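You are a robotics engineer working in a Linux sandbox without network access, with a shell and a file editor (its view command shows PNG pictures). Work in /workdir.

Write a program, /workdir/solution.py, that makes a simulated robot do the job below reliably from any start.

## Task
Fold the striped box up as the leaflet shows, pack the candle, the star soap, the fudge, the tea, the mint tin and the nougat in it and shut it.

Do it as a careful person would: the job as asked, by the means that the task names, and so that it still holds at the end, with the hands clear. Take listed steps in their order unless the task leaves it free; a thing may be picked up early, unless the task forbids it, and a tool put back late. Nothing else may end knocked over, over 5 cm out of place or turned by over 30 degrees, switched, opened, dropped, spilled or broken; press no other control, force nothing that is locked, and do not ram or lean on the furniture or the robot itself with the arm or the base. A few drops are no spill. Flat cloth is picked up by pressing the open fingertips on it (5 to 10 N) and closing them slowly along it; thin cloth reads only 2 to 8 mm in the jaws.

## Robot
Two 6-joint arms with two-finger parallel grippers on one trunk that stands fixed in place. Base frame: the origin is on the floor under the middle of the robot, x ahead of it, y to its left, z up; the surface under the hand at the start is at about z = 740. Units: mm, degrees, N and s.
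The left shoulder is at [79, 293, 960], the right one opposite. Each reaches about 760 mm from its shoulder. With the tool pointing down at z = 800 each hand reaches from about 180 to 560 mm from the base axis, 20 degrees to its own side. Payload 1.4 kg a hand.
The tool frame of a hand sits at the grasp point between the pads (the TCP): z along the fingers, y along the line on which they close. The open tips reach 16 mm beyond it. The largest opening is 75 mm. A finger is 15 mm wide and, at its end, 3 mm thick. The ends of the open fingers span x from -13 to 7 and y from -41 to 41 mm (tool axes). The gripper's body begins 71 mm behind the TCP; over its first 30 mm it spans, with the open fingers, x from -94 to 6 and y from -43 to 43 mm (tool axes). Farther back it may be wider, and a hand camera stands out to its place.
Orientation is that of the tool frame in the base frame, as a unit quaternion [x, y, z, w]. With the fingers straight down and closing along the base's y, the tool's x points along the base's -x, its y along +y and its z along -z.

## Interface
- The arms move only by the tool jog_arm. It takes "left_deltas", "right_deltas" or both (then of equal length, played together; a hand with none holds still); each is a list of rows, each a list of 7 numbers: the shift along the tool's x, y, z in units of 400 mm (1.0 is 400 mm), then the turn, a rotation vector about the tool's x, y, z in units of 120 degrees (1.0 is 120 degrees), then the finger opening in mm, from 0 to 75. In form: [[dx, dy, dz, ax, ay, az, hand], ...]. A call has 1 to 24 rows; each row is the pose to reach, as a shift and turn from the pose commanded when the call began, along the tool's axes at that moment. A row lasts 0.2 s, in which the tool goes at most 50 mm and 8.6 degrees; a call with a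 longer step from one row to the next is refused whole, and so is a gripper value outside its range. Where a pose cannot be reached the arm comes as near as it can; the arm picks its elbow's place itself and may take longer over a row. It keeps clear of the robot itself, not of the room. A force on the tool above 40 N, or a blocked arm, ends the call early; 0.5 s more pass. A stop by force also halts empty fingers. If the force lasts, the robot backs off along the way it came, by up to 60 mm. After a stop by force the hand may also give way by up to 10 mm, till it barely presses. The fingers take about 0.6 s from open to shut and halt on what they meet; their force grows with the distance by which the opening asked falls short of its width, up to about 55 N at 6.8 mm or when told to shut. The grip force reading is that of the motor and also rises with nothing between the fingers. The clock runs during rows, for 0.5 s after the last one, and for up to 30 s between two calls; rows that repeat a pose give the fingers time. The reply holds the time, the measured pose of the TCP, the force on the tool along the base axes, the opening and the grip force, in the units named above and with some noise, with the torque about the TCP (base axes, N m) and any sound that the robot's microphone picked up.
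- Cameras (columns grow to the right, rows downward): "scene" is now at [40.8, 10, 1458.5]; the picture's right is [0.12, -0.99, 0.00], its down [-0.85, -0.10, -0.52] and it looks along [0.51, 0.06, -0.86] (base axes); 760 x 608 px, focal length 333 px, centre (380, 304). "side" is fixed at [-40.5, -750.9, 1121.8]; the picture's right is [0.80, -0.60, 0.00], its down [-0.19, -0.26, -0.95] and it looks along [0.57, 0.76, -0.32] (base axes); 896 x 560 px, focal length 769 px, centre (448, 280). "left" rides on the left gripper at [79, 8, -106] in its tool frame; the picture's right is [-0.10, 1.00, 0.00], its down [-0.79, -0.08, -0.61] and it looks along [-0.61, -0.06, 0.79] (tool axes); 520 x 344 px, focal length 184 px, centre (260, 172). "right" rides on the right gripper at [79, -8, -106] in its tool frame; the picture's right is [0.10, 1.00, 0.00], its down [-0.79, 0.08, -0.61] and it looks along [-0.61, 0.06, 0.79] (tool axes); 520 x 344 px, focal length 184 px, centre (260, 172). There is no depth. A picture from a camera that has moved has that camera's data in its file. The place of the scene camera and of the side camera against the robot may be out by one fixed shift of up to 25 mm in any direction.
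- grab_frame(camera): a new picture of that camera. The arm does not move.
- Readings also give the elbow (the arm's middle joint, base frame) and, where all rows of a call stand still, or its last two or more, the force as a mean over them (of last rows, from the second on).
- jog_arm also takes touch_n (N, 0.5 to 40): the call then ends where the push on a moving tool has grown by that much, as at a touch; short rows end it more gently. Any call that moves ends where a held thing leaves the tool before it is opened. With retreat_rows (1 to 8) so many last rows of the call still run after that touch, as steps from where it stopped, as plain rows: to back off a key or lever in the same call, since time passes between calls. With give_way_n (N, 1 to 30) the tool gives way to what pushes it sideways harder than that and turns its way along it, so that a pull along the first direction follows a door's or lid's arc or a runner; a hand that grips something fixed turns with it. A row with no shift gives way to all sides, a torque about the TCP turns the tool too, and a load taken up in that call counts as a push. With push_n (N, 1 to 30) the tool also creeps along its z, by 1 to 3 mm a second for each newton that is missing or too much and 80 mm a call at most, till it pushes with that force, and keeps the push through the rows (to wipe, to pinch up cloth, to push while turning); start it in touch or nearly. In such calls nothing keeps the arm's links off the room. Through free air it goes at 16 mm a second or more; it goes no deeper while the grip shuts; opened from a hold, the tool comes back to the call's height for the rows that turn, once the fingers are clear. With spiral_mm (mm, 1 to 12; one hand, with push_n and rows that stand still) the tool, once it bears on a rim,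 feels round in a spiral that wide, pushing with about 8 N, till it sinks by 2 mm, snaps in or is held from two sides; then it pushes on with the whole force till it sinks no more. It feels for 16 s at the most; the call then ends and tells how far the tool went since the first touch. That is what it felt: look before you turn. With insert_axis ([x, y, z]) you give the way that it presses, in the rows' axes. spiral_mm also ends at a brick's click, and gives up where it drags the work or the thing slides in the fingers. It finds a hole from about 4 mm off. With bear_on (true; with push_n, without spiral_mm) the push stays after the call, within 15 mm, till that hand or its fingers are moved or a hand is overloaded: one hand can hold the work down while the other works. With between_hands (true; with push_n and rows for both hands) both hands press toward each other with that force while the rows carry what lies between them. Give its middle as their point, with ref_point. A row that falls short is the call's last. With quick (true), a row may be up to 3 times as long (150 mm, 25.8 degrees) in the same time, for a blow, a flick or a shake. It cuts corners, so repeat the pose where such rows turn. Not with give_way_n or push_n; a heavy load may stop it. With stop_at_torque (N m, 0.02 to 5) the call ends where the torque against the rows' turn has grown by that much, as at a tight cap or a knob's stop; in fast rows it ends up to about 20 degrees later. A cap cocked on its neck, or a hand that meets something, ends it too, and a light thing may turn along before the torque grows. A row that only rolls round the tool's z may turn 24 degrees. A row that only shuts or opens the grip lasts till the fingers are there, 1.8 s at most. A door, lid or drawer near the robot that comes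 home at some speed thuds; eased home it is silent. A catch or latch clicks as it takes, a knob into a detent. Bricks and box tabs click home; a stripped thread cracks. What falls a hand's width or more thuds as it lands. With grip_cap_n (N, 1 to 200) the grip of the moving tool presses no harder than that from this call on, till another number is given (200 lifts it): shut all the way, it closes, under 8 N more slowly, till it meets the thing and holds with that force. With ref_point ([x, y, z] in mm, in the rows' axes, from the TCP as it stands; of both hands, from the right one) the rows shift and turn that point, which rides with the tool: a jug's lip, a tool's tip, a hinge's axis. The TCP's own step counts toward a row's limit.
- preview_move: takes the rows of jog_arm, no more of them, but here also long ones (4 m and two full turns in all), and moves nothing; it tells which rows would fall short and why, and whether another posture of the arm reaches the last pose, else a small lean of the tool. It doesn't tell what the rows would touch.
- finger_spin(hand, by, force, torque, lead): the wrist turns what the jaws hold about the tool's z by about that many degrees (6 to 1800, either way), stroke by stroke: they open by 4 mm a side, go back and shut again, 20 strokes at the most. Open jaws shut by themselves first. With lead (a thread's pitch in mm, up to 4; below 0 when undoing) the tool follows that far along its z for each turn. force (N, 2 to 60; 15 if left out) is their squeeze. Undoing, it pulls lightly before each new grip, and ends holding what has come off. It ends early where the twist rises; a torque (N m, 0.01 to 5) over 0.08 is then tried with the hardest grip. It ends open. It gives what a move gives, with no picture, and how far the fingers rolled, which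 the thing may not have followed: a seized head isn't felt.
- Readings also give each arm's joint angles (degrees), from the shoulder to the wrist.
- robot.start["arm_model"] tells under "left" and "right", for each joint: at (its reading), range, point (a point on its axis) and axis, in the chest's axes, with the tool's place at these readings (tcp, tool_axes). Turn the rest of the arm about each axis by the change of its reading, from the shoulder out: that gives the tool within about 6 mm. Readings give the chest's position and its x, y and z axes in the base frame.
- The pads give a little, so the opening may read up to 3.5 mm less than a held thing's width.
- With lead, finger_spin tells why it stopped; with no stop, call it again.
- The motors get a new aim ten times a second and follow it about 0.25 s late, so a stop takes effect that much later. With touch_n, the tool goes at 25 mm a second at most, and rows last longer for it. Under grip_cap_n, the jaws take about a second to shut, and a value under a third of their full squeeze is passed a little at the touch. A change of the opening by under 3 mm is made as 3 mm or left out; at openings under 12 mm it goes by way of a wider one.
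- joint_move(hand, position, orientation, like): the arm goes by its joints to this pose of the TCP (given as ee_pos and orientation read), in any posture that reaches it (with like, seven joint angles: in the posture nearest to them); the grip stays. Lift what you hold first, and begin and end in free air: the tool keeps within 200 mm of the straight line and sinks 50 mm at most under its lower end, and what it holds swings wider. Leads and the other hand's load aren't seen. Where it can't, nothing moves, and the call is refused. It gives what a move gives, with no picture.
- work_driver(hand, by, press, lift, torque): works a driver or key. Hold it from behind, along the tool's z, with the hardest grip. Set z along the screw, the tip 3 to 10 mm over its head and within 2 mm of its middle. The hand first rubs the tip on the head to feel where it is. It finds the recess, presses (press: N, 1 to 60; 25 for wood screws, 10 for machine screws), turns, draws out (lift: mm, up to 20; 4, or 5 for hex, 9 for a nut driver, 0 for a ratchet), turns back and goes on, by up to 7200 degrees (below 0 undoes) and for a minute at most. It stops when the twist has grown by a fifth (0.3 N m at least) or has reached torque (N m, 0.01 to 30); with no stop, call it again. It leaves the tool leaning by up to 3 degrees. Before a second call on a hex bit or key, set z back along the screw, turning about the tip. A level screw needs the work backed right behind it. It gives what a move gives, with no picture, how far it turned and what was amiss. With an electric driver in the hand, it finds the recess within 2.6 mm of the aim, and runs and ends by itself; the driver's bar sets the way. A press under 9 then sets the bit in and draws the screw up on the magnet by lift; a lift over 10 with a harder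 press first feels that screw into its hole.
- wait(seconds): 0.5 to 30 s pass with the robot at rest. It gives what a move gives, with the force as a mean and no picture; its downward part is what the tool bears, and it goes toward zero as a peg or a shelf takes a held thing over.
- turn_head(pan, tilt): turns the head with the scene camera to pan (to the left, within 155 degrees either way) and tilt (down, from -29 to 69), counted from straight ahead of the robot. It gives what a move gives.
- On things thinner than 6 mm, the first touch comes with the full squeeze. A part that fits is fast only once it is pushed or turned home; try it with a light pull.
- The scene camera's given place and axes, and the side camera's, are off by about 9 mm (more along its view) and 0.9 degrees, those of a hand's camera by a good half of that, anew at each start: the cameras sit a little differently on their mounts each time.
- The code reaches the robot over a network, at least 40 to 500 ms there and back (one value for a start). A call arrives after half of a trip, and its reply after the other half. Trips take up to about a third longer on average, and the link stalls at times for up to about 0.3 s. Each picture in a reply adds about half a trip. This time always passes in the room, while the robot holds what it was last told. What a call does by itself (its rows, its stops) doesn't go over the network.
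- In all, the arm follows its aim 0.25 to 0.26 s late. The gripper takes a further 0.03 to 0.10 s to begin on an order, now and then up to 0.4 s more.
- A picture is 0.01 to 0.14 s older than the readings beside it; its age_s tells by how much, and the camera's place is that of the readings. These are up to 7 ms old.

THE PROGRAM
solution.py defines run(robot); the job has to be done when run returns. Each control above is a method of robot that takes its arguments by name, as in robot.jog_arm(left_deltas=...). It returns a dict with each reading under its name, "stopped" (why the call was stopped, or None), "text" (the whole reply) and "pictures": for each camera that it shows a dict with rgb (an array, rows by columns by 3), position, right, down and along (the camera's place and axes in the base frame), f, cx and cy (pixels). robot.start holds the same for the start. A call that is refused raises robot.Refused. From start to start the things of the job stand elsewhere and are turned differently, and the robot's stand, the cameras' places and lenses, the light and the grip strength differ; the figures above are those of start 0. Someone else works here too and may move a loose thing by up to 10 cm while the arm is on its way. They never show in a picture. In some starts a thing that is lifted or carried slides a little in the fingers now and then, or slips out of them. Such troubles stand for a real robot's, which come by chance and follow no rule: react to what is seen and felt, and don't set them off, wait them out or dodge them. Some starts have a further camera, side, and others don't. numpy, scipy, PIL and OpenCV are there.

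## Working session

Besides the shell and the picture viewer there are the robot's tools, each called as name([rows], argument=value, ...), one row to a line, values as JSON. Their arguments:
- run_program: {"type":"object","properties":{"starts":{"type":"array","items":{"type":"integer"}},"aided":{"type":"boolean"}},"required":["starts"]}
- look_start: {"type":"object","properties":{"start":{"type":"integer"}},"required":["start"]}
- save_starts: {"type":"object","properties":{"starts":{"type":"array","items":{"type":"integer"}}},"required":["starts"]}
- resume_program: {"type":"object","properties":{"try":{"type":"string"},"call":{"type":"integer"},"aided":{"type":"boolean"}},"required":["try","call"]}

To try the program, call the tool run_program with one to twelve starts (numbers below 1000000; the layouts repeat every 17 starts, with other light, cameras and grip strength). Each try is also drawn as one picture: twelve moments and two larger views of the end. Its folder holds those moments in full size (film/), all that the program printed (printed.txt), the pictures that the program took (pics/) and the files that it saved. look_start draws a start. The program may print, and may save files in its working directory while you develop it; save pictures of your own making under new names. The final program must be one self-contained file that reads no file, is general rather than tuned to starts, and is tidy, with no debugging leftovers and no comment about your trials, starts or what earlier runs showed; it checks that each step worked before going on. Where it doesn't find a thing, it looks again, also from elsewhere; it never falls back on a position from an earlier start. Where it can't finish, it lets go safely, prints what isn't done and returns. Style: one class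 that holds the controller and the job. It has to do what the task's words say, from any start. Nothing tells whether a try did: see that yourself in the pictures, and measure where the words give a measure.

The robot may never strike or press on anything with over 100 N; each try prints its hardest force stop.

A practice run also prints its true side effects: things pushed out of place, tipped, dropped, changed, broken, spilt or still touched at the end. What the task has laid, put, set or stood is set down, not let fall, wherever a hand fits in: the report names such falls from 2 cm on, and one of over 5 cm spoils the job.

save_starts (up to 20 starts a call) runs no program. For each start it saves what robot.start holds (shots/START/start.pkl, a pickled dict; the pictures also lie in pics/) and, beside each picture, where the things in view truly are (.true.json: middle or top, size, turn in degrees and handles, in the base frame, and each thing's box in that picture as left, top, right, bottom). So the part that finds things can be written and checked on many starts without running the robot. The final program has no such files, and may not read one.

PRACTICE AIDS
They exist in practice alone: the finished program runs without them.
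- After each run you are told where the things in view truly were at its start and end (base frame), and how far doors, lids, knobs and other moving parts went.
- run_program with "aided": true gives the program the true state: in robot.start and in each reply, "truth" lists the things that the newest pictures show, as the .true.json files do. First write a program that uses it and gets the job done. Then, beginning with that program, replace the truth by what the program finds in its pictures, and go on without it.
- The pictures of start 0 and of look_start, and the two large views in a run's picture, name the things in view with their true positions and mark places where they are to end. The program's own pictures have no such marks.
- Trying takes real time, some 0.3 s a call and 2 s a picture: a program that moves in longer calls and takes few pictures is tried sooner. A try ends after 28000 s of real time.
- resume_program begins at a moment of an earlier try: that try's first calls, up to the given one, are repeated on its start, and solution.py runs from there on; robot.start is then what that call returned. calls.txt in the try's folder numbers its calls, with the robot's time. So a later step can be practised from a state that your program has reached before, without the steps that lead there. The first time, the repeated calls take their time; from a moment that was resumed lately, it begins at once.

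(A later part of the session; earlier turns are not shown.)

```bash
cd /workdir; sed -n 1,260p dev/setup.py
```

```text
from sight import *
from itertools import product
from scipy.ndimage import distance_transform_edt
from scipy.sparse import coo_matrix
from scipy.sparse.csgraph import dijkstra
from scipy.spatial import KDTree

MAP_CORNER, MAP_SIZE, MAP_CELL = np.array([0, -800]), (900, 1500), 3
PARKED = {"left": (280, 280, 980), "right": (250, -520, 980)}
BOARD = 9.0
MIDDLE = np.array([0.0, 60.0, 0.0])
FEET = [(u, v, 0) for u in (-65, 65) for v in (-60, 60)]
SIGN = {"near": 1, "far": -1, "front": -1, "back": 1}
# Balls that fill a hand.
BALLS = np.array([(-5, 0, 8, 13), (-12, 0, -30, 24), (-26, 0, -72, 39), (-59, 0, -80, 49), (80, 0, -120, 26), (35, 0, -128, 12), (-48, 0, -130, 36)], float)


def towards(degrees):
    return np.array([cos(degrees), sin(degrees), 0])


def wrap(degrees):
    return (degrees + 180) % 360 - 180


def stance(camera, lean=0, way=0):
    """Fingers down with the camera at a heading, then leaned so that the fingers point towards another heading."""
    return rot(towards(way - 90), lean) @ aim(-UP, towards(camera))


def tipped(degrees):
    """Tips the box forward over the foot of its front wall."""
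    return about([0, -70.25, 0], U, degrees)


def cheapest_ways(toll, start, spacing):
    """For each cell of a grid of tolls: the least cost of getting there from the start, and the cell before it on that way."""
    cells, links = np.arange(toll.size).reshape(toll.shape), []
    for step in list(product((-1, 0, 1), repeat=3))[:13]:
        a, b = (cells[tuple(slice(max(way * k, 0), n + min(way * k, 0)) for k, n in zip(step, toll.shape))].ravel() for way in (1, -1))
        links.append((np.linalg.norm(np.multiply(step, spacing)) * (toll.flat[a] + toll.flat[b]) / 2, a, b))
    costs, a, b = map(np.concatenate, zip(*links))
    return dijkstra(coo_matrix((costs, (a, b)), (toll.size,) * 2), False, start, True)


def disc(radius):
    return cv2.getStructuringElement(cv2.MORPH_ELLIPSE, (2 * radius + 1,) * 2)


class Setup(Sight):
    def __init__(self, robot):
        super().__init__(robot)
        self.free = self.clear = np.full((1, 1), 999.0)
        self.edge = self.board = None
        self.treats = {}

    # Free moves

    def hull(self, h, q, width=40):
        """The middles of the balls that outline an arm at these joint angles."""
        C, joints, axes = self.chain(h, q)
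        link = lambda j, x, z: pose(joints[..., j, :], np.stack([x, cross(z, x), z], -1))
        neck, forearm = (link(j, axes[..., j, :], unit(joints[..., j, :] - joints[..., j - 1, :])) for j in (4, 3))
        links = C, C @ pose(V * width / 2), C @ pose(-V * width / 2), neck, forearm
        return np.concatenate([apply(T, np.array(balls)[:, :3]) for T, balls in zip(links, HULL)], -2)

    def body_gap(self, points, radii=0):
        """How far the nearest of the points, or of balls round them, is from the robot's base plate and shoulders."""
        plate = np.linalg.norm(np.maximum(points[..., ::2] - (164, 868), 0), axis=-1)
        shoulder = np.linalg.norm(abs(points) - self.arm["left"]["base"] - UP * np.minimum(points[..., 2:] - 960, 17), axis=-1) - 65
        return (np.minimum(plate, shoulder) - radii).min(-1)

    def reachable(self, h, T, margin=3, width=75):
        """Whether a hand can take a pose, and press if that is on the table, with its arm clear of the robot and of the leaning leaflet."""
        C, q = self.command(h, T, -20 * UP * (apply(T, TIP)[..., 2:] < TABLE + 5))
        balls = self.hull(h, q, width)
        mast = np.linalg.norm(apply(C, self.arm[h]["wrist"])[..., :2], axis=-1)
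        room = self.room(balls - 0.5 * (balls[..., 2:] - TABLE) * U, self.clear, HULL_RADII)
        return (self.margin(h, q) > margin) & (self.body_gap(balls, HULL_RADII) > margin + 2 + self.caution["body"]) & (mast > 180) & (room > margin - 3)

    def gap(self, left, right, widths=(40, 40)):
        """How much room there is between the two arms with the hands at these poses."""
        a, b = (self.hull(h, self.command(h, T)[1], width) for h, T, width in zip(HANDS, (left, right), widths))
        squares = dot(a, a) + np.swapaxes(dot(b, b), -1, -2) - 2 * a @ np.swapaxes(b, -1, -2)
        return (np.sqrt(abs(squares)) - HULL_RADII[:, None] - HULL_RADII).min((-1, -2)) - 5 - self.caution["other arm"]

    def gap_at(self, h, T, width=0):
        """The room between the arms if one hand goes to a pose, and opens this far."""
        hands, widths = {**self.goal, h: T}, {**self.grip, h: max(self.grip[h], width)}
        return self.gap(*map(hands.get, HANDS), [*map(widths.get, HANDS)])

    def card_cloud(self):
        return KDTree(np.zeros((1, 3)) if self.box is None else apply(self.box, self.card_points((1, 0.7, 0.4))))

    def leeway(self, h, T, card, width=0):
        """How far a hand at this pose is from the card and from the other arm."""
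        radii = BALLS[:, 3] + (BALLS[:, 2] > -30) * max(self.grip[h], width) * 0.3
        return np.minimum((card.query(apply(T, BALLS[:, :3]))[0] - radii).min(-1), self.gap_at(h, T, width))

    def swing(self, h, T, grip=None, rest=1):
        """Takes a hand to a true pose by its joints, bending the way till it goes round the box and the other arm."""
        card, width = self.card_cloud(), grip or 0
        ends = [(apply(end, TIP), self.leeway(h, end, card, width) - 3) for end in (self.goal[h], T)]
        floor = min(TABLE + 65, ends[0][0][2] - 10, ends[1][0][2] - 10)
        chance, share = np.random.default_rng(0), np.linspace(0, 1, 31)[:, None]
        trials = np.linspace(self.solve(h, self.goal[h]), self.solve(h, T), 31)[None]
        for spread in np.tile((4, 9, 20), 14):
            paths = self.chain(h, trials)[0]
            tips = apply(paths, TIP)
            wanted = np.min([np.minimum(least + 0.2 * np.linalg.norm(tips - end, axis=-1), 20) for end, least in ends], 0)
            lack = np.max([wanted - self.leeway(h, paths, card, width), floor - tips[..., 2], 40 * ~self.reachable(h, paths, 1, max(self.grip[h], width))], 0)[:, 1:-1]
            strides = abs(np.diff(trials, axis=1)).max(-1)
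            best = (np.square(lack).sum(1) + 0.1 * np.square(strides).sum(1)).argmin()
            if lack[best].max() < 2:
                break
            bumps = np.sin(np.pi * share ** chance.uniform(0.45, 1, (12, 1, 1)))
            trials = trials[best] + np.r_[[0 * share], bumps, bumps[:, ::-1]] * chance.normal(0, spread, (25, 1, 6))
        if lack[best].max() > 2: self.say("tight swing", h, -lack[best].max(), ends[0][1], ends[1][1])
        stops = np.nonzero(np.diff(np.r_[0, np.cumsum(strides[best]) // 6][:-1]))[0] + 1
        self.move(h, [*paths[best, stops], T], grip, step=47, turn=8.3, rest=rest)

    def rise(self, h, height, **options):
        lift = TABLE + height - apply(self.goal[h], TIP)[2]
        if lift > 1:
            self.move(h, pose(UP * lift) @ self.goal[h], **options)

    def park(self, h):
        if np.linalg.norm(self.goal[h][:3, 3] - PARKED[h]) > 60:
            self.rise(h, 85)
            self.swing(h, pose(PARKED[h], DOWN), rest=0)

    def clear_hands(self):
        for h in HANDS:
            self.park(h)

    def go(self, h, path, **options):
        """A move in the frame of the box."""
        return self.move(h, [self.box @ T for T in ([path] if isinstance(path, np.ndarray) else path)], **options)

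    def here(self, h):
        return inv(self.box) @ self.goal[h]

    def tip(self, h):
        return apply(self.hand(h), TIP)

    def approach(self, h, T, height=85, grip=None):
        """Brings a hand high over a pose that is given in the frame of the box."""
        self.rise(h, height)
        self.swing(h, self.box @ pose(UP * max(height - apply(T, TIP)[2], 0)) @ T, grip=grip)

    def press(self, h, T, force, **options):
        """Sets the fingertips down with a force, correcting the height by how far the hand really sinks."""
        self.move(h, T, step=15)
        for _ in range(9):
            self.move(h, T, force=-UP * force, rest=1, **options)
            gap = max(self.tip(h)[2] - apply(T, TIP)[2] + 0.15 * force, (self.force(h)[2] - force - 7) / 2.3)
            if abs(gap) < 1.2:
                break
            T = pose(UP * gap) @ T
        return T

    def hold_down(self, h, T, force, height=85):
        self.approach(h, T, height, grip=0)
        return self.press(h, self.box @ T, force)

    def let_up(self, h, height=85):
        self.move(h, [self.hand(h), pose(UP * 8) @ self.hand(h)], force=[self.load[h] * UP, 0 * UP])
        self.rise(h, height)

    def withdraw(self, h, height=85):
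        """After a stop: draws the hand back along its fingers while it opens, and takes it up."""
        self.move(h, self.goal[h] @ pose([0, 0, -30]), grip=[min(self.grip[h] + 20, 75)], step=6, grip_cap_n=200)
        self.rise(h, height)

    def back_off(self, h):
        """Takes a hand a little way up, to where it has most room."""
        shifts = 45 * unit([(x, y, 1) for x, y in product((0, -1, 1, -3, 3), repeat=2)])
        ends = pose(shifts) @ self.goal[h]
        self.move(h, ends[(np.minimum(self.gap_at(h, ends), 30) + 20 * self.reachable(h, ends, 0, self.grip[h]) + 0.2 * shifts[:, 2]).argmax()])

    def grasp(self, name, spot, fingers, camera, angles=(), tilt=0):
        """The pose that pinches a panel with the fingertips at a spot; spot and directions are those of the flat blank."""
        T = frames({**self.angles, **dict(angles)})[name]
        return T @ place([*spot, 0], rot("z", tilt) @ aim(fingers, camera), (-3.5, 0, 16))

    def pinch(self, h, T, height=85, opening=40, force=25):
        """Brings the open fingers down along themselves over a panel, and shuts them on it."""
        before = T @ pose([0, 0, -30])
        self.approach(h, before, height, grip=opening)
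        self.go(h, [before, T], step=15, rest=1)
        self.go(h, T, grip=0, rest=4, grip_cap_n=force)
        self.rep("pinched", h)
        self.check_card(h)

    def check_card(self, h):
        if not 0.4 < self.state[h + "_width"] < 9 or self.state[h + "_grasp_force"] < 4:
            raise Trouble(f"the {h} hand has no hold on the card")

    def release(self, h, height=85, opening=20):
        self.move(h, self.goal[h], grip=opening, rest=2, grip_cap_n=200)
        self.move(h, self.goal[h] @ pose([0, 0, -30]), step=15)
        self.rise(h, height, rest=1)

    # Finding the box

    def survey(self):
        """With both arms out of the way, finds the flat blank and charts the table."""
        self.clear_hands()
        for pan, tilt in (-10, 60), (-25, 55), (10, 55):
            if abs(np.subtract(self.state["head pan, tilt"], (pan, tilt))).max() > 2:
                self.call("turn_head", pan=pan, tilt=tilt)
            view = self.look("scene")
            fit = self.find_blank(view)
            if fit:
                self.box = level(self.camera(view) @ inv(fit["C"]))
                self.stands.append(self.box)
                self.note_sighting(view, fit)
                self.chart(view)
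                return view
        raise Trouble("the flat box wasn't found")

    def holds_front(self):
        _, v, z = apply(self.here("left"), TIP)
        return 3 < self.state["left_width"] < 12 and abs(v + 67) < 25 and z < 50

    def locate(self, h, free=None, loose=12, states=()):
        """Updates the box's place, and the free angles, from a picture; states are further guesses at the angles."""
        view = self.look(h)
        C = inv(self.box) @ self.camera(view)
        pivot = apply(inv(self.box), self.tip(h)) * [1, 1, 0] if h in HANDS else np.zeros(3)
        flat = self.box[2, 2] > 0.99
        spread = (loose, loose, 1, 0.3, 0.3, loose / 4) if flat else (loose,) * 3 + (loose / 3,) * 3
        asked, free = free or {}, {name: 3 for name, angle in self.angles.items() if abs(angle) > 4} | (free or {})
        states = states or [{name: self.angles[name] + way * doubt} for name, doubt in asked.items() if doubt > 7 for way in (-1, 1)]
        guesses = [self.angles] + [self.angles | state for state in states]
        fits = [self.fit(view, C, angles, spread, free, pivot, (22, 14, 9, 6, 4, 3, 3)) for angles in guesses]
        for enough, radius, turn in (0.85, 48, 9), (0.72, 128, 30):
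            if flat and not self.holds_front() and max(fit["share"] * (fit["count"] > 24) for fit in fits) < enough:
                farther = [self.fit(view, self.search(view, C, angles, radius, turn), angles, spread, free, pivot) for angles in guesses]
                fits += [fit for fit in farther if fit["share"] > (0.78 if h in HANDS else 0.6)]
        fit = max(fits, key=lambda fit: fit["count"] * fit["share"] ** 2 + 3 * (fit["guess"] is self.angles))
        moved = C @ inv(fit["C"])
        self.say("  see", h, f"{fit['share']:.2f}", fit["count"], apply(moved, pivot) - pivot, f"{heading(moved[:3, 0]):.1f}",
                 *(f"{self.short(k)} {self.angles[k]:.0f}>{fit['angles'][k]:.0f}~{fit['sigma'][k]:.0f}({self.tang().get(k, 999):.0f})" for k in asked))
        if fit["share"] < 0.6 or fit["count"] < 25:
            return None
        self.box = level(self.box @ moved) if flat else self.box @ moved
        self.angles = {name: fit["angles" if fit["sigma"].get(name, 0) < 5 else "guess"][name] for name in self.angles}
        return fit

    def calibrate(self, posts):
        """Looks at the flat blank from several hand poses; the arms' readings are some degrees off until then."""
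        for _ in range(3):
            kept, tips, errors = len(self.sightings), len(self.tips), self.errors
            for h, (x, y, z, *turn) in posts:
                T = place([x, y, TABLE + z], stance(*turn))
                if self.reachable(h, T):
                    self.sight_from(h, T)
            before = self.box
            self.survey()
```

```bash
cd /workdir; sed -n 261,511p dev/setup.py
```

```text
            self.say("calibrated", len(self.sightings) - kept - 1, "of", len(posts), (inv(before) @ self.box)[:2, 3], self.errors[:6], self.errors[12:18])
            if steps(before, self.box, 12, 3) == 1:
                return
            del self.sightings[kept:-1], self.tips[tips:]
            self.adopt(errors)
            self.adjust()
        raise Trouble("the flat box doesn't lie still")

    def sight_from(self, h, T):
        self.park(HANDS[h == "left"])
        self.swing(h, T, grip=75, rest=2)
        view = self.look(h)
        known = any(seen["camera"] == h for seen, *_ in self.sightings)
        C = self.search(view, inv(self.box) @ self.camera(view), {}, 48 if known else 96, 6 if known else 12)
        fit = self.fit(view, C, {}, (30, 30, 20, 5, 5, 5), reaches=(20, 14, 9, 6, 4, 3, 3))
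        if fit["share"] > 0.8 and fit["count"] > 50:
            self.note_fingertips(view)
            self.note_sighting(view, fit)
            self.adjust()

    def find_box(self, states=()):
        """With both arms out of the way, finds the box again, and the angles that it may have near one of these states."""
        self.clear_hands()
        names = [name for state in states for name in state]
        fit = self.locate("scene", dict.fromkeys(names, 15), 15, states)
        if fit and not names:
            return
        card = self.card_cloud()
        views = [place([u, v, z], stance(camera, lean, 90)) for z, lean in ((130, 0), (140, 25), (190, 0)) for camera in (0, 60, -60, 130, -130)
                 for u, v in ((30, 0), (90, 60), (-30, 60), (30, -90))]
        views = [T for T in views if self.leeway("right", self.box @ T, card, 75) > 35 and self.way("right", [[T]])]
        if views:
            self.approach("right", max(views, key=lambda T: self.shown(T, states or [{}])), grip=75)
            doubts = {name: 2 + 1.5 * fit["sigma"][name] if fit else 15 for name in names}
            fit = self.locate("right", doubts, 12, [state for state in states if min(map(doubts.get, state)) > 9]) or fit
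        if not fit:
            raise Trouble("the box wasn't found")

    def shown(self, T, states):
        """How much of the card's outline the right hand's camera sees from a pose, over its fingers; the states' panels count most."""
        outlines = [self.silhouette(self.optics["right"], T @ self.mount["right"], self.angles | state) for state in states]
        return sum((np.isin(names, list(state)) + 0.1) @ (pixels[:, 1] < 200) for state, (names, _, pixels, *_) in zip(states, outlines))

    def find_again(self, states=()):
        if any(abs(angle) > 10 for angle in self.angles.values()):
            self.find_box(states)
        else:
            self.survey()

    # Room on the table

    def chart(self, view):
        """Maps the table's front edge, the distance from all that stands on it (free) and from all but the board (clear)."""
        chroma, lit = (self.from_above(view, image, MAP_CORNER, MAP_SIZE, scale=MAP_CELL) for image in (view["chroma"], self.beside_arms(view)))
        table = ((np.linalg.norm(chroma, axis=2) < 0.06) & (lit > 0.5)).astype(np.uint8)
        table = cv2.morphologyEx(table, cv2.MORPH_OPEN, disc(1))
        card, board = np.zeros_like(table), np.zeros_like(table)
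        for *_, outline in PANELS.values():
            cv2.fillPoly(card, [self.cells(apply(self.box, np.c_[outline, np.zeros(len(outline))]))[:, ::-1]], 1)
        span = slice(*self.cells([(0, -500), (0, 150)])[:, 1])
        self.edge = MAP_CORNER[0] + MAP_CELL * np.percentile(table[:, span].argmax(0)[table[:, span].any(0)], 35)
        taken = ((table == 0) & (cv2.dilate(card, disc(4)) == 0) & (lit > 0.5)).astype(np.uint8)
        wood = (chroma[..., 0] - chroma[..., 1] > 0.2) & (lit > 0.5)
        for mask in taken, wood:
            mask[:self.cells([(self.edge + 12, 0)])[0, 0]] = 0
        self.board = self.find_board(wood)
        cv2.fillPoly(board, [self.cells(self.board)[:, ::-1]], 1)
        taken = cv2.morphologyEx(cv2.morphologyEx(taken, cv2.MORPH_OPEN, disc(2)), cv2.MORPH_CLOSE, disc(4)) & (1 - cv2.dilate(board, disc(9)))
        self.free, self.clear = (MAP_CELL * np.float32(distance_transform_edt(1 - mask) - distance_transform_edt(mask)) for mask in (taken | board, taken))

    def beside_arms(self, view):
        """Where a picture is lit and shows neither arm."""
        C, lit = self.camera(view), view["lit"].copy()
        for h in HANDS:
            joints = self.chain(h, view["joints"][h])[1]
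            for point in np.linspace(joints[:-1], joints[1:], 12).reshape(-1, 3):
                cv2.circle(lit, project(view, C, point).astype(int), int(75 * view["f"] / max((point - C[:3, 3]) @ C[:3, 2], 100)), 0, -1)
        return lit

    @staticmethod
    def find_board(wood):
        """The corners of the board that the treats lie on."""
        wood = cv2.morphologyEx(cv2.morphologyEx(wood.astype(np.uint8), cv2.MORPH_OPEN, disc(1)), cv2.MORPH_CLOSE, disc(3))
        boxes = [cv2.minAreaRect(outline) for outline in cv2.findContours(wood, cv2.RETR_EXTERNAL, cv2.CHAIN_APPROX_SIMPLE)[0]]
        if not boxes:
            raise Trouble("the board wasn't found")
        best = min(boxes, key=lambda box: np.linalg.norm(np.sort(box[1]) * MAP_CELL - (145, 245)))
        return MAP_CORNER + MAP_CELL * cv2.boxPoints(best)[:, ::-1]

    @staticmethod
    def cells(points):
        return np.round((np.asarray(points)[..., :2] - MAP_CORNER) / MAP_CELL).astype(np.int32)

    def room(self, points, chart, radii=0):
        """How far the nearest of the points, or of balls round them, is from what a chart shows."""
        cells = np.clip(self.cells(points), 0, np.array(chart.shape) - 1)
        return (chart[cells[..., 0], cells[..., 1]] - radii).min(-1)

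    def card_points(self, shares=(1,)):
        """Points of the box as it is folded now: along the panels' rims, and at these shares of the way there from their middles."""
        names, points = RIM[0][::3], RIM[1][::3]
        return np.concatenate([apply(T, share * points[names == name] + (1 - share) * np.r_[np.mean(PANELS[name][3], 0), 0])
                               for name, T in frames(self.angles).items() for share in shares if name in names])

    def box_room(self, stands):
        """How far the box is from other things and from the robot at these stands, which are all tipped alike.

        Its high parts pass over the board, and its flat ones under the robot's base plate."""
        points = self.card_points()
        height, rooms = apply(stands[0], points)[:, 2] - TABLE, []
        for part in np.array_split(stands, len(stands) // 2000 + 1):
            moved = apply(part, points)
            room = np.minimum(self.room(moved[:, height < 38], self.free), self.room(moved, self.clear))
            rooms.append(np.minimum(room, self.body_gap(moved[:, height > 15] + 4 * U)) if height.max() > 15 else room)
        return np.concatenate(rooms)

    # Moving the box

    def choose(self, stands, h, paths, beside=None, margin=2):
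        """For each stand of the box, the first of these ways that a hand can go, beside the other at a pose; or -1."""
        choice = np.full(len(stands), -1)
        for i, path in enumerate(paths):
            heights = [apply(T, TIP)[2] for T in (path[0], path[-1])]
            above = [pose(UP * (85 - z)) @ T if z < 70 else T @ pose([0, 0, -40]) for T, z in zip((path[0], path[-1]), heights)]
            good = np.nonzero(choice < 0)[0]
            for T in path[::-3] + path[:1] + above:
                good = good[self.reachable(h, stands[good] @ T, margin)]
                if beside is not None:
                    good = good[self.gap(*(stands[good] @ (T if hand == h else beside) for hand in HANDS)) > margin - 2]
            choice[good] = i
        return choice

    def way(self, h, paths, beside=None):
        """The first of these ways, given in the frame of the box, that the hand can go now; or None."""
        choice, = self.choose(self.box[None], h, paths, beside)
        return None if choice < 0 else paths[choice]

    def ways_here(self, needs, pads):
        """One way for each need, if the box stands well for them all; else None."""
        if apply(self.box, pads)[:, 0].min() > self.edge and self.box_room(self.box[None])[0] > 1:
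            found = [self.way(*need) for need in needs]
            return None if any(path is None for path in found) else found

    def route(self, needs, pads, hold, turn=180, tilt=0, wish=None):
        """Stands that take the box, with a hand's hold on it and clear of other things, to a good place for the needs."""
        middle, yaws = apply(self.box, MIDDLE), heading(self.box[:3, 0]) + np.arange(-turn, turn + 1, 10)
        counts = [np.arange(min(low - at, 0) // 10 - 1, max(high - at, 0) // 10 + 2) for at, low, high in zip(middle, (250, -420), (550, -30))]
        spots = np.stack(np.meshgrid(middle[0] + 10 * counts[0], middle[1] + 10 * counts[1], TABLE, indexing="ij"), -1)
        grid = pose(spots, np.array([rot("z", yaw) for yaw in yaws])) @ pose(-MIDDLE) @ tipped(tilt)
        shape, stands = grid.shape[:3], grid.reshape(-1, 4, 4)
        start = np.ravel_multi_index((*(int(-count[0]) for count in counts), turn // 10), shape)
        room, places = self.box_room(stands), apply(stands, MIDDLE)
        held = room > min(room[start], 0) - 10
        held[held] = self.choose(stands[held], *hold) >= 0
        toll = 1 + 2 * np.maximum(10 - room, 0) + 60 * ~held + np.maximum(self.edge + 30 - places[:, 0], 0)
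        cost, before = cheapest_ways(toll.reshape(shape), start, (10, 10, 20))
        good = held & (room > 4) & (apply(stands, pads)[..., 0].min(1) > self.edge + 3)
        for need in needs:
            good[good] = self.choose(stands[good], *need, margin=3) >= 0
        if not good.any():
            raise Cramped("there is no place for the box where the hands can work on it")
        slack = distance_transform_edt(good.reshape(shape), (10, 10, 15)).ravel()
        cost += 14 * np.maximum(25 - slack, 0) + abs(wrap(atan(stands[:, 1, 0], stands[:, 0, 0]) - 180))
        if wish is not None:
            cost += 3 * np.linalg.norm(places[:, :2] - wish, axis=1)
        cost[start] += 100
        cells = [np.where(good, cost, np.inf).argmin()]
        while cells[0] != start:
            cells.insert(0, before[cells[0]])
        self.say("route", middle[:2], yaws[turn // 10], places[cells[-1], :2], heading(stands[cells[-1], :3, 0]), "n", good.sum(), "slack", slack[cells[-1]], "toll", toll[cells].max(), len(cells))
        return stands[cells]

    def side_holds(self, coming=None):
        """The right hand's holds on the sides that are up, and on one that is about to be."""
        ends = [end for end in ("near", "far") if self.angles[end + " side"] > 50 or end == coming]
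        return [[self.grasp(end + " side", (SIGN[end] * 126, 0), -SIGN[end] * U, camera * V, {end + " side": max(self.angles[end + " side"], 60) + lead})]
                for lead in (0, 12, 24) for end in ends for camera in (1, -1)]

    def bring(self, needs, pads=(), wish=None):
        """Sees to it that the box stands where the hands can go their ways, and returns one way for each need.

        A need is a hand with ways to choose from; pads are points of the box that have to be over the table."""
        pads = np.array([*FEET, *pads])
        for count in range(7):
            if (count > 2 or wish is None or np.linalg.norm(apply(self.box, MIDDLE)[:2] - wish) < 25) and (found := self.ways_here(needs, pads)):
                return found
            if holds := self.side_holds():
                self.carry(holds, self.route(needs, pads, ("right", holds)))
            else:
                reach = heading(self.box[:3, 3] - self.arm["right"]["base"]) - heading(self.box[:3, 0])
                holds = [[place([*spot, CARD], stance(reach + camera, lean, reach))] for lean in (0, 15, 28, 40)
                         for spot in ((0, 50), (50, 50), (-50, 50), (0, 150), (0, -40)) for camera in (180, 90, 270)
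                         if apply(self.box, [*spot, 0])[0] > self.edge + 30]
                stands = self.route(needs, pads, ("right", holds), 0, 0, wish)
                self.slide(holds, stands, min(18 + 4 * count, 26))
                wish = apply(stands[-1], MIDDLE)[:2]
        raise Trouble("the box couldn't be brought to its place")

    def longest_hold(self, holds, stands):
        """The hold of the right hand that takes the box farthest along these stands, and the stands that it does for."""
        counts = [np.r_[self.choose(stands, "right", [hold], margin=0), -1].argmin() for hold in holds]
        if max(counts) < min(len(stands), 2):
            raise Trouble("the box is out of reach")
        return holds[np.argmax(counts)][0], stands[:max(counts)]

    def slide(self, holds, stands, most):
        """Slides the flat blank with a fingertip; harder, up to a force, where the board lies on its edge."""
        T, stands = self.longest_hold(holds, stands)
        outline = self.board.astype(np.float32)
        under = max(cv2.pointPolygonTest(outline, tuple(point[:2]), True) for point in apply(self.box, self.card_points())) > -6
        force = most if under else 14
        self.park("left")
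        if under:
            self.pin_board()
        T = inv(self.box) @ self.hold_down("right", T, force, 60)
        for i in range(1, len(stands), 3):
            pull = force * (0.4 * unit(stands[i, :3, 3] - stands[i - 1, :3, 3]) - UP)
            self.move("right", stands[i:i + 3] @ T, force=[pull] * len(stands[i:i + 3]), rest=1)
            self.rep("sliding")
            T = pose(UP * np.clip((self.force("right")[2] - force) / 4, -1, 3)) @ T
        self.let_up("right", 60)
        if under:
            self.let_up("left")
        self.find_again()

    def pin_board(self):
        """Holds the board down between two treats, at the end that is farthest from the blank under its edge."""
        self.park("right")
        known, middle = self.note_treats("scene"), self.board.mean(0)
        end = max((self.board + np.roll(self.board, 1, 0)) / 2, key=lambda end: np.linalg.norm(end - middle) + 0.1 * np.linalg.norm(end - self.box[:2, 3]))
        along = heading(end - middle)
        spot = np.r_[end, TABLE + BOARD] - 24 * towards(along)
        outward = heading(spot - self.arm["left"]["base"])
        T = self.way("left", [[inv(self.box) @ place(spot, stance(along + turn, lean, outward), (-3.5, 0, 16))] for lean in (0, 10, 20, 30) for turn in (0, 180)])
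        if not T:
            raise Trouble("the board can't be held")
        self.approach("left", T[0], 70, grip=0)
        shifts = [find.foot - known[name].foot for name, find in self.note_treats("left").items() if name in known]
        self.say("pin", spot, shifts)
        self.press("left", pose(np.median(shifts or [0 * UP], 0) * [1, 1, 0]) @ self.box @ T[0], 10)
        self.rep("pinned", "left")

    def carry(self, holds, stands):
        """Pinches an upright side and takes the box as far along the stands as that one hold allows."""
        T, stands = self.longest_hold(holds, stands)
        self.park("left")
        self.pinch("right", T, opening=50)
        self.move("right", stands @ T, rest=2)
        self.box = stands[-1]
        self.release("right", 100)
        self.locate("right", loose=10)
```

```bash
cd /workdir; cat dev/fold.py
```

```text
from setup import *


BITE = 12
# How the front wall may stand: flat, raised, rolled and sprung back, or shut.
FRONT_STATES = [dict(front=front, top=top, inner=inner) for front, top, inner in ((0, 0, 42), (32, 3, 42), (52, 30, 76), (90, 90, 90))]


def rest_angle(folded):
    """A crease keeps about this much of the angle that it was folded to."""
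    return 0.65 * max(folded - 13, 0)


class Fold(Setup):
    def follow(self, h, path, grips=None, pushes=None, limit=12):
        """Goes along poses in the box's frame, pushing harder wherever the soft arm has been held back."""
        extra = np.zeros(3)
        for i, T in enumerate(path):
            push = self.box[:3, :3] @ pushes[i] if pushes else 0
            self.go(h, T, grip=grips and grips[i:i + 1], force=push + extra, step=7)
            _, points, axes = self.chain(h, self.solve(h, self.goal[h]))
            goal = apply(self.goal[h], TIP)
            levers = np.cross(axes, goal - points)
            give = levers.T @ (levers / STIFFNESS[:, None]) / 1000
            extra = extra + 0.6 * np.linalg.solve(give + 0.5 * np.eye(3), goal - self.tip(h))
            extra *= limit / max(np.linalg.norm(extra), limit)

    def stroke(self, h, crease, out, length, R, start, most=None, roll=42):
        """One fingertip stands on the card while the other finger takes a panel's edge up.

        A low panel is pried up by rolling the hand; a steeper one is then pushed over, to the angle given."""
        axis = np.cross(out, UP)
        inset = min(67 - length * cos(start), 60)
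        foot = crease - out * inset + UP * CARD
        hand = lambda lean, width: about(foot, axis, lean) @ place(foot + out * width / 2, R)
        span = lambda lean, angle: inset * cos(lean) + length * cos(angle - lean) if angle - lean < 90 else inset * sin(angle) / sin(angle - lean)
        stuck = lambda lean: lean + np.degrees(np.arcsin(min(sin(start) + inset / length * sin(lean), max(sin(70), sin(start)))))
        width, flat, force = span(0, start), start < 6, 24 if start < 40 else 14
        down = about(foot + out * width / 2, axis, -2 * flat) @ hand(0, width) @ pose([0, 0, 0.7 * flat])
        ready = down if flat else hand(0, 73)
        self.go(h, [pose(UP * 70) @ ready, pose(UP * (length * sin(start) + 12)) @ ready], grip=75, grip_cap_n=200)
        lift = inv(self.box) @ self.press(h, self.box @ ready, 0.7 * force) @ inv(ready)
        if flat:
            self.go(h, lift @ down, force=-UP * 7, grip=width, rest=3, grip_cap_n=20)
        self.go(h, lift @ down, force=-UP * force, grip=width - (BITE if start < 40 else 2), rest=4 if start < 40 else 1, grip_cap_n=5 if start < 40 else 8)
        turns = [(lean, stuck(lean)) for lean in np.arange(3, (18 if most else roll) + 1, 3)]
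        bite = [BITE * (start < 40)] * len(turns)
        if most:
            upright = turns[-1][0], max(turns[-1][1], 92)
            turns += [*np.linspace(turns[-1], upright, 6)[1:], *np.linspace(upright, (roll, most), 9)[1:]]
            bite += [0] * 13
        widths = [span(*step) for step in turns]
        path, grips = [hand(lean, w) for (lean, _), w in zip(turns, widths)], list(np.subtract(widths, bite))
        count = len(turns) - 8 * bool(most)
        pushes = [self.box[:3, :3] @ (out * sin(0.45 * lean) - UP * cos(0.45 * lean)) * np.interp(lean, (12, 42), (force, 0.75 * force)) for lean, _ in turns]
        for i in range(0, count, 4):
            part = slice(i, min(i + 4, count))
            self.go(h, [lift @ T for T in path[part]], force=pushes[part], grip=grips[part], rest=1 if most or part.stop < count else 8)
            lift = pose(UP * np.clip((self.force(h)[2] + self.load[h][2] + 2) / 3.5, -2.5, 2.5)) @ lift
        path = [lift @ T for T in path]
        if most:
            self.go(h, path[count:], force=[-UP * 14] * 8, grip=widths[count:], rest=1, grip_cap_n=20)
        self.rep(f"stroke {start:.0f} {most}", h)
        self.go(h, path[-2::-2] + [lift @ hand(0, 73)], force=-UP * 4, grip=[min(w + 8, 75) for w in widths[-2::-2]] + [75], grip_cap_n=200)
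        self.go(h, [lift @ pose(UP * 5) @ hand(0, 73), pose(UP * 70) @ hand(0, 73)], force=[0 * UP] * 2)

    @staticmethod
    def stroke_ways(crease, out, cameras):
        """The outermost poses of the strokes on a panel, for each way of turning the hand."""
        return [[about(crease - out * inset, np.cross(out, UP), roll) @ place(crease + out * (reach - inset), aim(-UP, camera))
                 for inset, reach, roll in ((15, 36, 0), (15, 25, 42), (60, 10, 42), (60, 10, 42), (60, 36, 0))] for camera in cameras]

    def pry(self, name, crease, out, length, cameras, wanted, most, roll, later=()):
        """Strokes a panel up from the table till it stays at the wanted angle; the last stroke takes it to the angle most."""
        for count in range(10):
            before = self.box
            way, *_ = self.bring([("right", self.stroke_ways(crease, out, cameras)), *later], [crease + out * (length * cos(self.angles[name]) + 8)])
            lookout = place(crease + UP * 85, way[0][:3, :3])
            if not count or before is not self.box:
                self.approach("right", lookout, grip=75)
                self.locate("right", {name: 8})
            start = self.angles[name]
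            if start > wanted:
                return
            last = start > 27
            try:
                self.stroke("right", crease, out, length, way[0][:3, :3], start, *((most, roll) if last else ()))
            except Trouble:
                self.withdraw("right")
            self.go("right", lookout, grip=75, force=0 * UP, rest=1)
            self.angles[name] = max(rest_angle(most - 10), start) if last else start + 12
            self.locate("right", {name: 15})
            if self.angles[name] > wanted:
                return
        raise Trouble(f"the {name} didn't come up")

    def raise_side(self, end):
        self.park("left")
        self.pry(end + " side", U * SIGN[end] * 91, U * SIGN[end], 52, (V, -V), 54, 130, 42, [("right", self.side_holds(end))])

    def push_ways(self, end):
        """A fingertip's ways from outside a raised side, round its crease, till it lies well over the base."""
        out, start = SIGN[end] * U, self.angles[end + " side"]
        spots = [(52 * cos(start) + 14, 30)] + [(38 * cos(angle), 38 * sin(angle)) for angle in (70, 90, 110, 130, 143, 151)]
        turns = [(0, lean, (7, 0, 16)) for lean in (0, 10, 20)] if end == "far" else [
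            (camera, lean, (0, -3 * sin(camera), 16)) for lean in (22, 12, 4) for camera in (90, 270)]
        return [[place(out * (91 + u) + UP * (z + CARD), stance(camera, lean * share, 180), tip) for (u, z), share in zip(spots, (1, 1, 1, 0.7, 0.4, 0.4, 0.4))]
                for camera, lean, tip in turns]

    def set_sides(self):
        """While the left hand holds the blank down, the right one folds each side over far enough that it stays upright."""
        holds = [[place([0, v, CARD], stance(0, lean, 90))] for v, lean in ((-105, 35), (-140, 40))]
        for _ in range(3):
            ends = [end for end in ("near", "far") if self.angles[end + " side"] < 81]
            if not ends:
                return
            hold, *paths = self.bring([("left", holds)] + [("right", self.push_ways(end), holds[0][0]) for end in ends])
            self.approach("right", paths[0][0], grip=0)
            self.hold_down("left", hold[0], 18)
            for end, path in zip(ends, paths):
                self.approach("right", path[0], grip=0)
                self.locate("right", {end + " side": 5}, 6)
                self.go("right", path[0], step=20)
                self.follow("right", path[1:] + path[-1:] * 2, pushes=[-UP * push for push in (0, 0, 0, 2, 3, 4, 4, 4)])
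                self.go("right", path[-1], force=self.load["right"], rest=8)
                self.rep("pushed over")
                self.go("right", path[-2:1:-1], force=[0 * UP] * 4, step=12)
                self.angles.update({end + " side": 86, end + " front ear": -10, end + " back ear": -10})
                self.approach("right", place(U * SIGN[end] * 30, stance(heading(path[0][:3, 0]))), grip=75)
                self.locate("right", {end + " side": 8, end + " front ear": 6, end + " back ear": 6}, 6)
            self.let_up("left")
        raise Trouble("the sides don't stay up")

    def twist_panel(self, name, path, most, height=75):
        """Pinches a panel's end, turns it round its crease and lets it set."""
        start, rest = self.angles[name], rest_angle(most)
        self.pinch("right", path[0], height)
        self.angles[name] = (start + rest) / 2
        self.go("right", path[1:], rest=10)
        self.rep("twisted " + name)
        self.check_card("right")
        back = min(int((len(path) - 1) * (most - rest) / (most - start)), len(path) - 1)
        self.go("right", path[::-1][1:back + 1])
        self.angles[name] = rest
        self.release("right", height + 15)

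    def ear_ways(self, end, row, most):
        name, s = f"{end} {row} ear", SIGN[end]
        spot = s * (126 if row == "front" else 129), SIGN[row] * 106
        return [[self.grasp(name, spot, -s * U, -s * SIGN[row] * V, {name: turn, end + " side": side}) for turn in np.linspace(self.angles[name] + lead, most, 20)]
                for side in (89, 99, 80) for lead in (0, 10, 20)]

    def fold_front_ear(self, end):
        """The left hand holds the box by the inner wall meanwhile."""
        name = end + " front ear"
        holds = [[self.grasp("inner", (-68, -160), V, U, dict(inner=42), tilt)] for tilt in (0, 8)]
        hold, path = self.bring([("left", holds), ("right", self.ear_ways(end, "front", 153), holds[0][0])])
        aside = place([SIGN[end] * 50, 90, 0], stance(0))
        self.approach("right", aside, 95)
        self.pinch("left", hold[0], force=14)
        self.twist_panel(name, path, 153)
        self.approach("right", aside, 95)
        self.release("left")
        self.locate("right", {}, 8)

    def bend_inner_wall(self):
        """Takes the inner wall off the table, so that it can be pinched."""
        self.park("left")
        self.pry("inner", np.array([40, -126.4, 0]), -V, 50.4, (U,), 40, 105, 24)

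    def roll_course(self):
        """For the left hand, as it pushes the front wall up to the ears, takes the inner wall over them and straddles both:
        where its inner fingertip goes, how the hand leans, how far it is open and how it pushes."""
        polar = lambda radius, angle: radius * np.array([cos(angle), sin(angle)])
        stages = [(34, 50, 22, 0), (44, 55, 22, 0), (54, 60, 22, 20), (65, 63, 20, 40), (74, 65, 16, 46), (80, 68, 12, 46), (80, 80, 8, 46),
                  (80, 92, 4, 46), (80, 104, 0, 42), (80, 116, 0, 36), (81, 128, 0, 31), (83, 140, 0, 25), (86, 152, 0, 19), (89, 164, 0, 14)]
        course = [(polar(55, front) + polar(27, front + bend), lean, width,
                   np.array([0, sin(front + bend) * (bend < 100), cos(front + bend)]) * np.interp(front + bend, (90, 160), (0, 3.5)))
                  for front, bend, lean, width in stages]
        if self.angles["top"] + self.angles["inner"] < 80:
            return [((74, 52), 22, 0, 0 * UP)] + course
        return [((8, 82), 45, 70, 0 * UP), ((-15, 80), 45, 70, V), ((-37, 79), 45, 70, 2 * V), ((-26, 58), 30, 46, 2 * V - UP)] + course[-5:]

    def roll_way(self):
        return [place([52, -69.5 - out, up], rot("y", 22) @ stance(0, lean, 90), (0, -width / 2 - 1.5, 16)) for (out, up), lean, width, _ in self.roll_course()]

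    @staticmethod
    def base_holds():
        return [[place([u, 15, CARD], stance(0, 32, 270))] for u in (40, 0)]

    def hold_base(self, T):
        self.park("left")
        self.approach("right", T, grip=75)
        self.locate("right", {}, 8)
        self.hold_down("right", T, 22)

    def raise_front_wall(self):
        """The left hand lifts the front wall by the inner one, while the right hand holds the base down."""
        if self.angles["front"] > 20:
            return
        lifts = [[self.grasp("inner", (0, -160), V, U, dict(front=front, top=0, inner=55 - 0.45 * front), tilt) for front in np.linspace(0, 68, 13)] for tilt in (0, 12, 22)]
        hold, lift = self.bring([("right", self.base_holds()), ("left", lifts, self.base_holds()[0][0])])
        self.hold_base(hold[0])
        self.pinch("left", lift[0], force=14)
        self.go("left", lift[1:], step=8, rest=10)
        self.rep("lifted", "left")
        self.angles.update(front=34, top=5, inner=45)
        self.check_card("left")
        self.go("left", lift[-2:6:-1], step=8)
        self.release("left", 110)
        self.let_up("right")

    def roll_inner_wall(self):
        """The left hand rolls the inner wall over the ears, while the right one holds the base down."""
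        self.raise_front_wall()
        roll, (*_, widths, pushes) = self.roll_way(), zip(*self.roll_course())
        _, hold, _ = self.bring([("left", [roll], self.base_holds()[0][0]), ("right", self.base_holds()), ("right", self.lock_ways(), roll[-1])])
        self.hold_base(hold[0])
        self.approach("left", roll[0], 130, grip=widths[0])
        self.go("left", roll[0], step=20)
        self.angles.update(front=52, top=30, inner=76)
        self.follow("left", roll[1:], list(widths[1:]), pushes[1:])
        self.move("left", self.hand("left"), grip=0, rest=5, grip_cap_n=10)
        self.rep("squeezed", "left")
        if not 3 < self.state["left_width"] < 12:
            raise Trouble("the inner wall didn't come over the ears")
        self.angles.update(FRONT_STATES[-1])
        self.let_up("right", 80)

    def close_front(self):
        if self.clicks < 2:
            if self.angles["front"] < 80:
                self.roll_inner_wall()
            self.lock_front()
        self.park("right")
        if self.holds_front():
            self.release("left", 90, 50)
        self.angles.update(FRONT_STATES[-1] | dict.fromkeys(("near side", "far side", "near front ear", "far front ear"), 90))
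        self.find_box([dict.fromkeys(("near back ear", "far back ear"), -5)])

    @staticmethod
    def lock_ways(v=-67):
        return [[place([-60, v - 2, 52], stance(*turn), (-2.5, 0, 16))] for turn in ((80, 20, 300), (60, 15, 270), (60, 30, 270))]

    def lock_front(self):
        """The left hand squeezes both walls together while the right one presses on their top, till both tabs have clicked."""
        self.hold_front()
        for shift in 0, -3, 2:
            ways = self.lock_ways((apply(inv(self.box), self.tip("left"))[1] - 67.5) / 2 + shift)
            T, = self.way("right", ways, self.here("left")) or self.tow(*ways)
            self.approach("right", T, 80, grip=0)
            self.go("right", pose(UP * 10) @ T, rest=1)
            self.go("right", [T, T], force=[-UP * 8, -UP * 20], rest=2)
            for force, opening in (26, 10), (31, 14):
                if self.clicks >= 2 or self.tip("right")[2] < TABLE + 40:
                    break
                self.go("right", T, force=-UP * min(force, self.load["right"] @ -UP + 35 - self.force("right")[2]), rest=1)
                self.rep("pressing")
                self.move("left", self.goal["left"], grip=opening, rest=2, grip_cap_n=200)
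                self.rep("opened", "left")
                for squeeze in 7, 40:
                    self.move("left", self.goal["left"], grip=0, rest=5, grip_cap_n=squeeze)
                    self.rep(f"lock {self.clicks}", "left")
            self.let_up("right", 80)
            if self.clicks >= 2:
                return
        raise Trouble("the front wall didn't lock")

    def first_side(self):
        """The side that lies away from the robot is the easier one to begin with."""
        return "near" if self.box[:3, 0] @ [2, 1, 0] > 0 else "far"

    def prepare_work(self):
        for h in HANDS:
            self.sync(h)
        self.survey()
        self.calibrate([("right", post) for post in ((330, -380, 170, 270), (300, -260, 150, 180), (340, -140, 130, 100))]
                       + [("left", post) for post in ((320, 60, 170, 90, 10, 270), (300, 0, 140, 170, 20, 300), (400, -40, 130, 60, 25, 315))])
        out = U * SIGN[self.first_side()]
        self.bring([("right", self.stroke_ways(out * 91, out, (V, -V))), ("right", self.side_holds(self.first_side()))], [out * 151], (385, -255))
        self.calibrate([("left", post) for post in ((330, -110, 80, 40, 38, 305), (420, -60, 80, 215, 38, 315), (400, 90, 170, 100), (330, -90, 90, 125, 18, 305))]
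                       + [("right", post) for post in ((380, -120, 80, 180, 30, 90), (280, -150, 70, 95, 25, 180), (420, -220, 70, 270, 35, 0),
                                                       (360, -380, 80, 180, 25, 270), (290, -300, 70, 270, 20, 180), (430, -260, 60, 100))])
```

```bash
cd /workdir; cat dev/lid.py dev/treats.py
```

```text
from fold import *
from treats import *


# How the lid may stand: open, sprung back more or less, or shut.
LID_STATES = [dict(back=back, lid=lid, flap=flap) for back, lid, flap in ((20, 2, 76), (25, 50, 70), (55, 50, 70), (82, 52, 70), (90, 90, 88))]


class Lid(Fold):
    def fold_back_ear(self, end):
        name, s = end + " back ear", SIGN[end]
        stops = [[place([-s * u, -73, 22], stance(camera, 35, 90))] for u in (65, 50) for camera in (0, 30, -30)]
        stop, path = self.bring([("left", stops), ("right", self.ear_ways(end, "back", 154), stops[0][0])])
        self.approach("left", pose(-8 * V) @ stop[0], grip=0)
        self.go("left", [pose(-8 * V) @ stop[0], stop[0]], step=20)
        self.twist_panel(name, path, 154)
        self.locate("right", {}, 6)
        self.go("left", pose(-8 * V) @ self.here("left"))
        self.rise("left", 85)

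    def hold_front(self):
        """The left hand takes the box by its front wall, unless it has it already."""
        if not self.holds_front():
            holds = [[place([u, -67, 24], rot("y", 24) @ stance(0), (-3.5, 0, 16))] for u in (55, 20)]
            hold, = self.bring([("left", holds)])
            self.park("right")
            self.pinch("left", hold[0], force=28)

    def tow(self, *paths, later=(), tilt=0):
        """With the left hand on the front wall, takes the box to where the right one can go one of the ways, and returns that.

        Later needs are for when the left hand has let go."""
        self.hold_front()
        grip = apply(inv(self.box), self.tip("left"))
        for _ in range(3):
            hold = self.here("left")
            needs = [("right", paths, hold)] * bool(paths) + list(later)
            if abs(self.box[2, 1] - sin(tilt)) < 0.1 and (found := self.ways_here(needs, FEET)):
                self.move("left", self.goal["left"], force=-UP * 8)
                self.box = pose((self.tip("left") - apply(self.box, grip)) * [1, 1, 0]) @ self.box
                return found[0]
            stands = self.route(needs, FEET, ("left", [[hold]]), 70, tilt)
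            self.park("right")
            self.move("left", stands @ hold, force=[0 * UP] * len(stands), step=14, turn=4, rest=1)
            self.box = stands[-1]
        raise Trouble("the box couldn't be brought to its place")

    def both(self, paths, **options):
        """Moves the hands together along poses, close to one another, in the frame of the box."""
        plans = {h: self.plan(h, [self.box @ T for T in path], step=48, turn=8.4)[0] for h, path in paths.items()}
        self.play(plans, **options)

    def raise_back_wall(self):
        hold = lambda back, tilt: self.grasp("flap", (-30, 280), -V, U, dict(back=back), tilt)
        backs = np.arange(0, 95, 2)
        path = self.tow(*([tipped(max(40 - back, 0)) @ hold(back, tilt) for back in backs] for tilt in (0, -15, -30)))
        left = [tipped(40 - back) @ self.here("left") for back in backs[:21]]
        self.approach("right", path[0] @ pose([0, 0, -50]), 260, grip=50)
        self.go("left", left[::-2], rest=1)
        flat, self.box = self.box, self.box @ tipped(40)
        self.pinch("right", tipped(-40) @ path[0], 0, opening=50)
        self.box = flat
        self.both(dict(left=left, right=path[:21]))
        self.go("right", path[21:], force=[-4 * self.box[:3, :3] @ T[:3, 2] for T in path[21:]], rest=8)
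        self.rep("upright")
        self.check_card("right")
        self.go("right", path[-2:19:-1])
        self.angles.update({"back": 33, "lid": 2, "near back ear": 86, "far back ear": 86})
        self.release("right", 0, 40)

    def sight_lid(self, path):
        """Looks at the lid from beside the start of a way to it, and moves the way to where the lid really hangs."""
        lid = frames(self.angles)["lid"]
        T = (self.way("right", [[pose(shift * lid[:3, 2]) @ path[0]] for shift in (20, -20)], self.here("left")) or path)[0]
        self.approach("right", T @ pose([0, 0, -30]), 0, grip=40)
        self.locate("right", {"back": 8}, 4, [dict(back=back) for back in (18, 24, 30, 36, 44)])
        return [frames(self.angles)["lid"] @ inv(lid) @ T for T in path]

    def crease_wing(self, end, most=154):
        """The box is tipped forward meanwhile, which takes the lid up to where the right hand can turn."""
        name, s = end + " wing", SIGN[end]
        self.hold_front()
        self.angles["back"] = 30
        ways = [[self.grasp(name, (s * 124, 221), -V, -s * U, {name: turn}, -s * tilt) for turn in np.linspace(self.angles[name], most, 22)] for tilt in (25, 15, 9)]
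        try:
            path = self.tow(*ways[:2], tilt=25)
        except Cramped:
            path = self.tow(*ways, tilt=33)
        self.twist_panel(name, self.sight_lid(path), most, 0)

    def crease_flap(self, most=136):
        self.hold_front()
        back = self.angles["back"] = min(self.angles["back"], 30)
        twists = [[self.grasp("flap", (25 + 1.4 * tilt, 282), -V, U, dict(flap=turn, back=np.interp(turn, (0, most), (back, 12))), tilt)
                   for turn in np.linspace(self.angles["flap"], most, 20)] for tilt in (0, -12)]
        self.twist_panel("flap", self.sight_lid(self.tow(*twists)), most, 0)
        self.angles["back"] = 17

    def set_box_down(self):
        """Leaves the box where it can be packed and shut."""
        self.tow(later=self.shut_needs() + [("left", [self.drop_way(name, lean) for lean in (20, 32)]) for name in TREATS])
        self.release("left")
        self.find_box()

    @staticmethod
    def lid_pose(back, lid, along, lean, width):
        """The right hand with its front finger on the outside of the lid, so far along from the hinge."""
        spot = apply(frames(dict(back=back, lid=lid))["lid"], [0, 122.5 + along, -1])
        return place(spot, stance(0, lean, 270), (-3.5, width / 2 + 3, 16))

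    def lid_course(self):
        """Up from behind the lid, over, and down till the wings are in and the rear finger stands behind the back wall."""
        back, lid = max(self.angles["back"] - 12, 8), self.angles["lid"] * (self.angles["lid"] > 15)
        stops = [(back, lid, 120, 45, 0), (back / 2 + 45, lid, 120, 45, 0), (90, lid, 118, 35, 0), (90, max(lid, 40), 118, 35, 0),
                 (90, max(lid, 45), 66, 35, 75), (90, 65, 66, 35, 75)]
        return [stage for a, b in zip(stops, stops[1:]) for stage in np.linspace(a, b, 9)[:-1]] + stops[-1:]

    @staticmethod
    def guide_pose(v, z):
        return place([0, v, z], stance(0, 45, 90), (-3.5, -3, 16))

    def shut_needs(self):
        return [("left", [[self.guide_pose(*spot) for spot in ((-80, 35), (-100, 90), (-45, 88), (-49, 70))]]),
                ("right", [[self.lid_pose(*stage) for stage in self.lid_course()] + [self.lid_pose(90, 90, 70, 14, 75)]])]

    def shut_lid(self):
        """The right hand brings the lid over, the left one keeps the box in place and then steers the flap in."""
        self.find_box()
        if self.is_shut():
            return
        self.bring(self.shut_needs())
        stages = self.lid_course()
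        path, widths = [self.lid_pose(*stage) for stage in stages], [stage[-1] for stage in stages]
        self.approach("left", self.guide_pose(-80, 35), grip=0)
        self.go("left", [self.guide_pose(-80, 35), self.guide_pose(-63, 35)], step=20)
        self.swing("right", self.box @ pose([0, 45, 40]) @ path[0], grip=0)
        self.go("right", [pose(35 * V) @ path[0], path[0]], step=20, grip_cap_n=200)
        self.go("right", path[1:], grip=widths[1:], step=12, rest=1)
        self.rep("lid over")
        self.angles.update(back=90, lid=65)
        self.go("left", [self.guide_pose(-100, 40), self.guide_pose(-100, 90)], step=20)
        self.go("left", [self.guide_pose(-62, 92), self.guide_pose(-45, 88)], step=6, rest=1)
        self.rep("guiding", "left")
        self.both(dict(left=[self.guide_pose(*spot) for spot in np.linspace((-45, 88), (-49, 70), 6)],
                       right=[self.lid_pose(*stage) for stage in np.linspace(stages[-1], (90, 77, 68, 25, 75), 6)]))
        self.rep("entered", "left")
        self.go("left", self.guide_pose(-100, 75), step=15)
        self.go("right", [self.lid_pose(*stage) for stage in np.linspace((90, 77, 68, 25, 75), (90, 90, 70, 14, 75), 6)], force=-UP * 6, rest=3)
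        self.rep("down")
        self.let_up("right", 110)
        self.angles.update(LID_STATES[-1])
        self.find_box(LID_STATES)
        self.rep("shut")
        if not self.is_shut():
            raise Trouble("the lid isn't shut")

    def is_shut(self):
        return self.angles["back"] > 82 and self.angles["lid"] > 82
from setup import *
from collections import namedtuple

# Width between the fingers, height, coloured area of the top, corners (0: round), place in the box, and the bounds of its colour.
Treat = namedtuple("Treat", "width height area corners slot low high")
TREATS = {"candle": Treat(37, 20, 750, 0, (-43, 28), (0.9, -0.3), (9, 9)),
          "star soap": Treat(26, 18, 980, 5, (43, 28), (0.08, -9), (0.43, -0.38)),
          "fudge": Treat(26, 19, 1220, 2, (0, 31), (0.44, -9), (0.95, -0.3)),
          "tea": Treat(38, 20, 1100, 4, (-43, -24), (-9, -9), (-0.45, -0.2)),
          "mint tin": Treat(39, 18, 720, 0, (43, -24), (-9, 0.38), (-0.12, 9)),
          "nougat": Treat(24, 18, 1050, 2, (0, -26), (0.3, 0.13), (0.9, 9))}
Find = namedtuple("Find", "foot across")


def treat_hold(name, foot, camera, lean, tilt=0):
    """The pose that holds a treat which stands at a point, the star by two of its notches; the hand leans to its camera's side."""
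    grip = foot + 13 * UP + 10 * (TREATS[name].corners == 5) * towards(camera)
    return place(grip, rot(towards(camera), tilt) @ stance(camera, lean, camera + 180), (-2, 0, 9))
```

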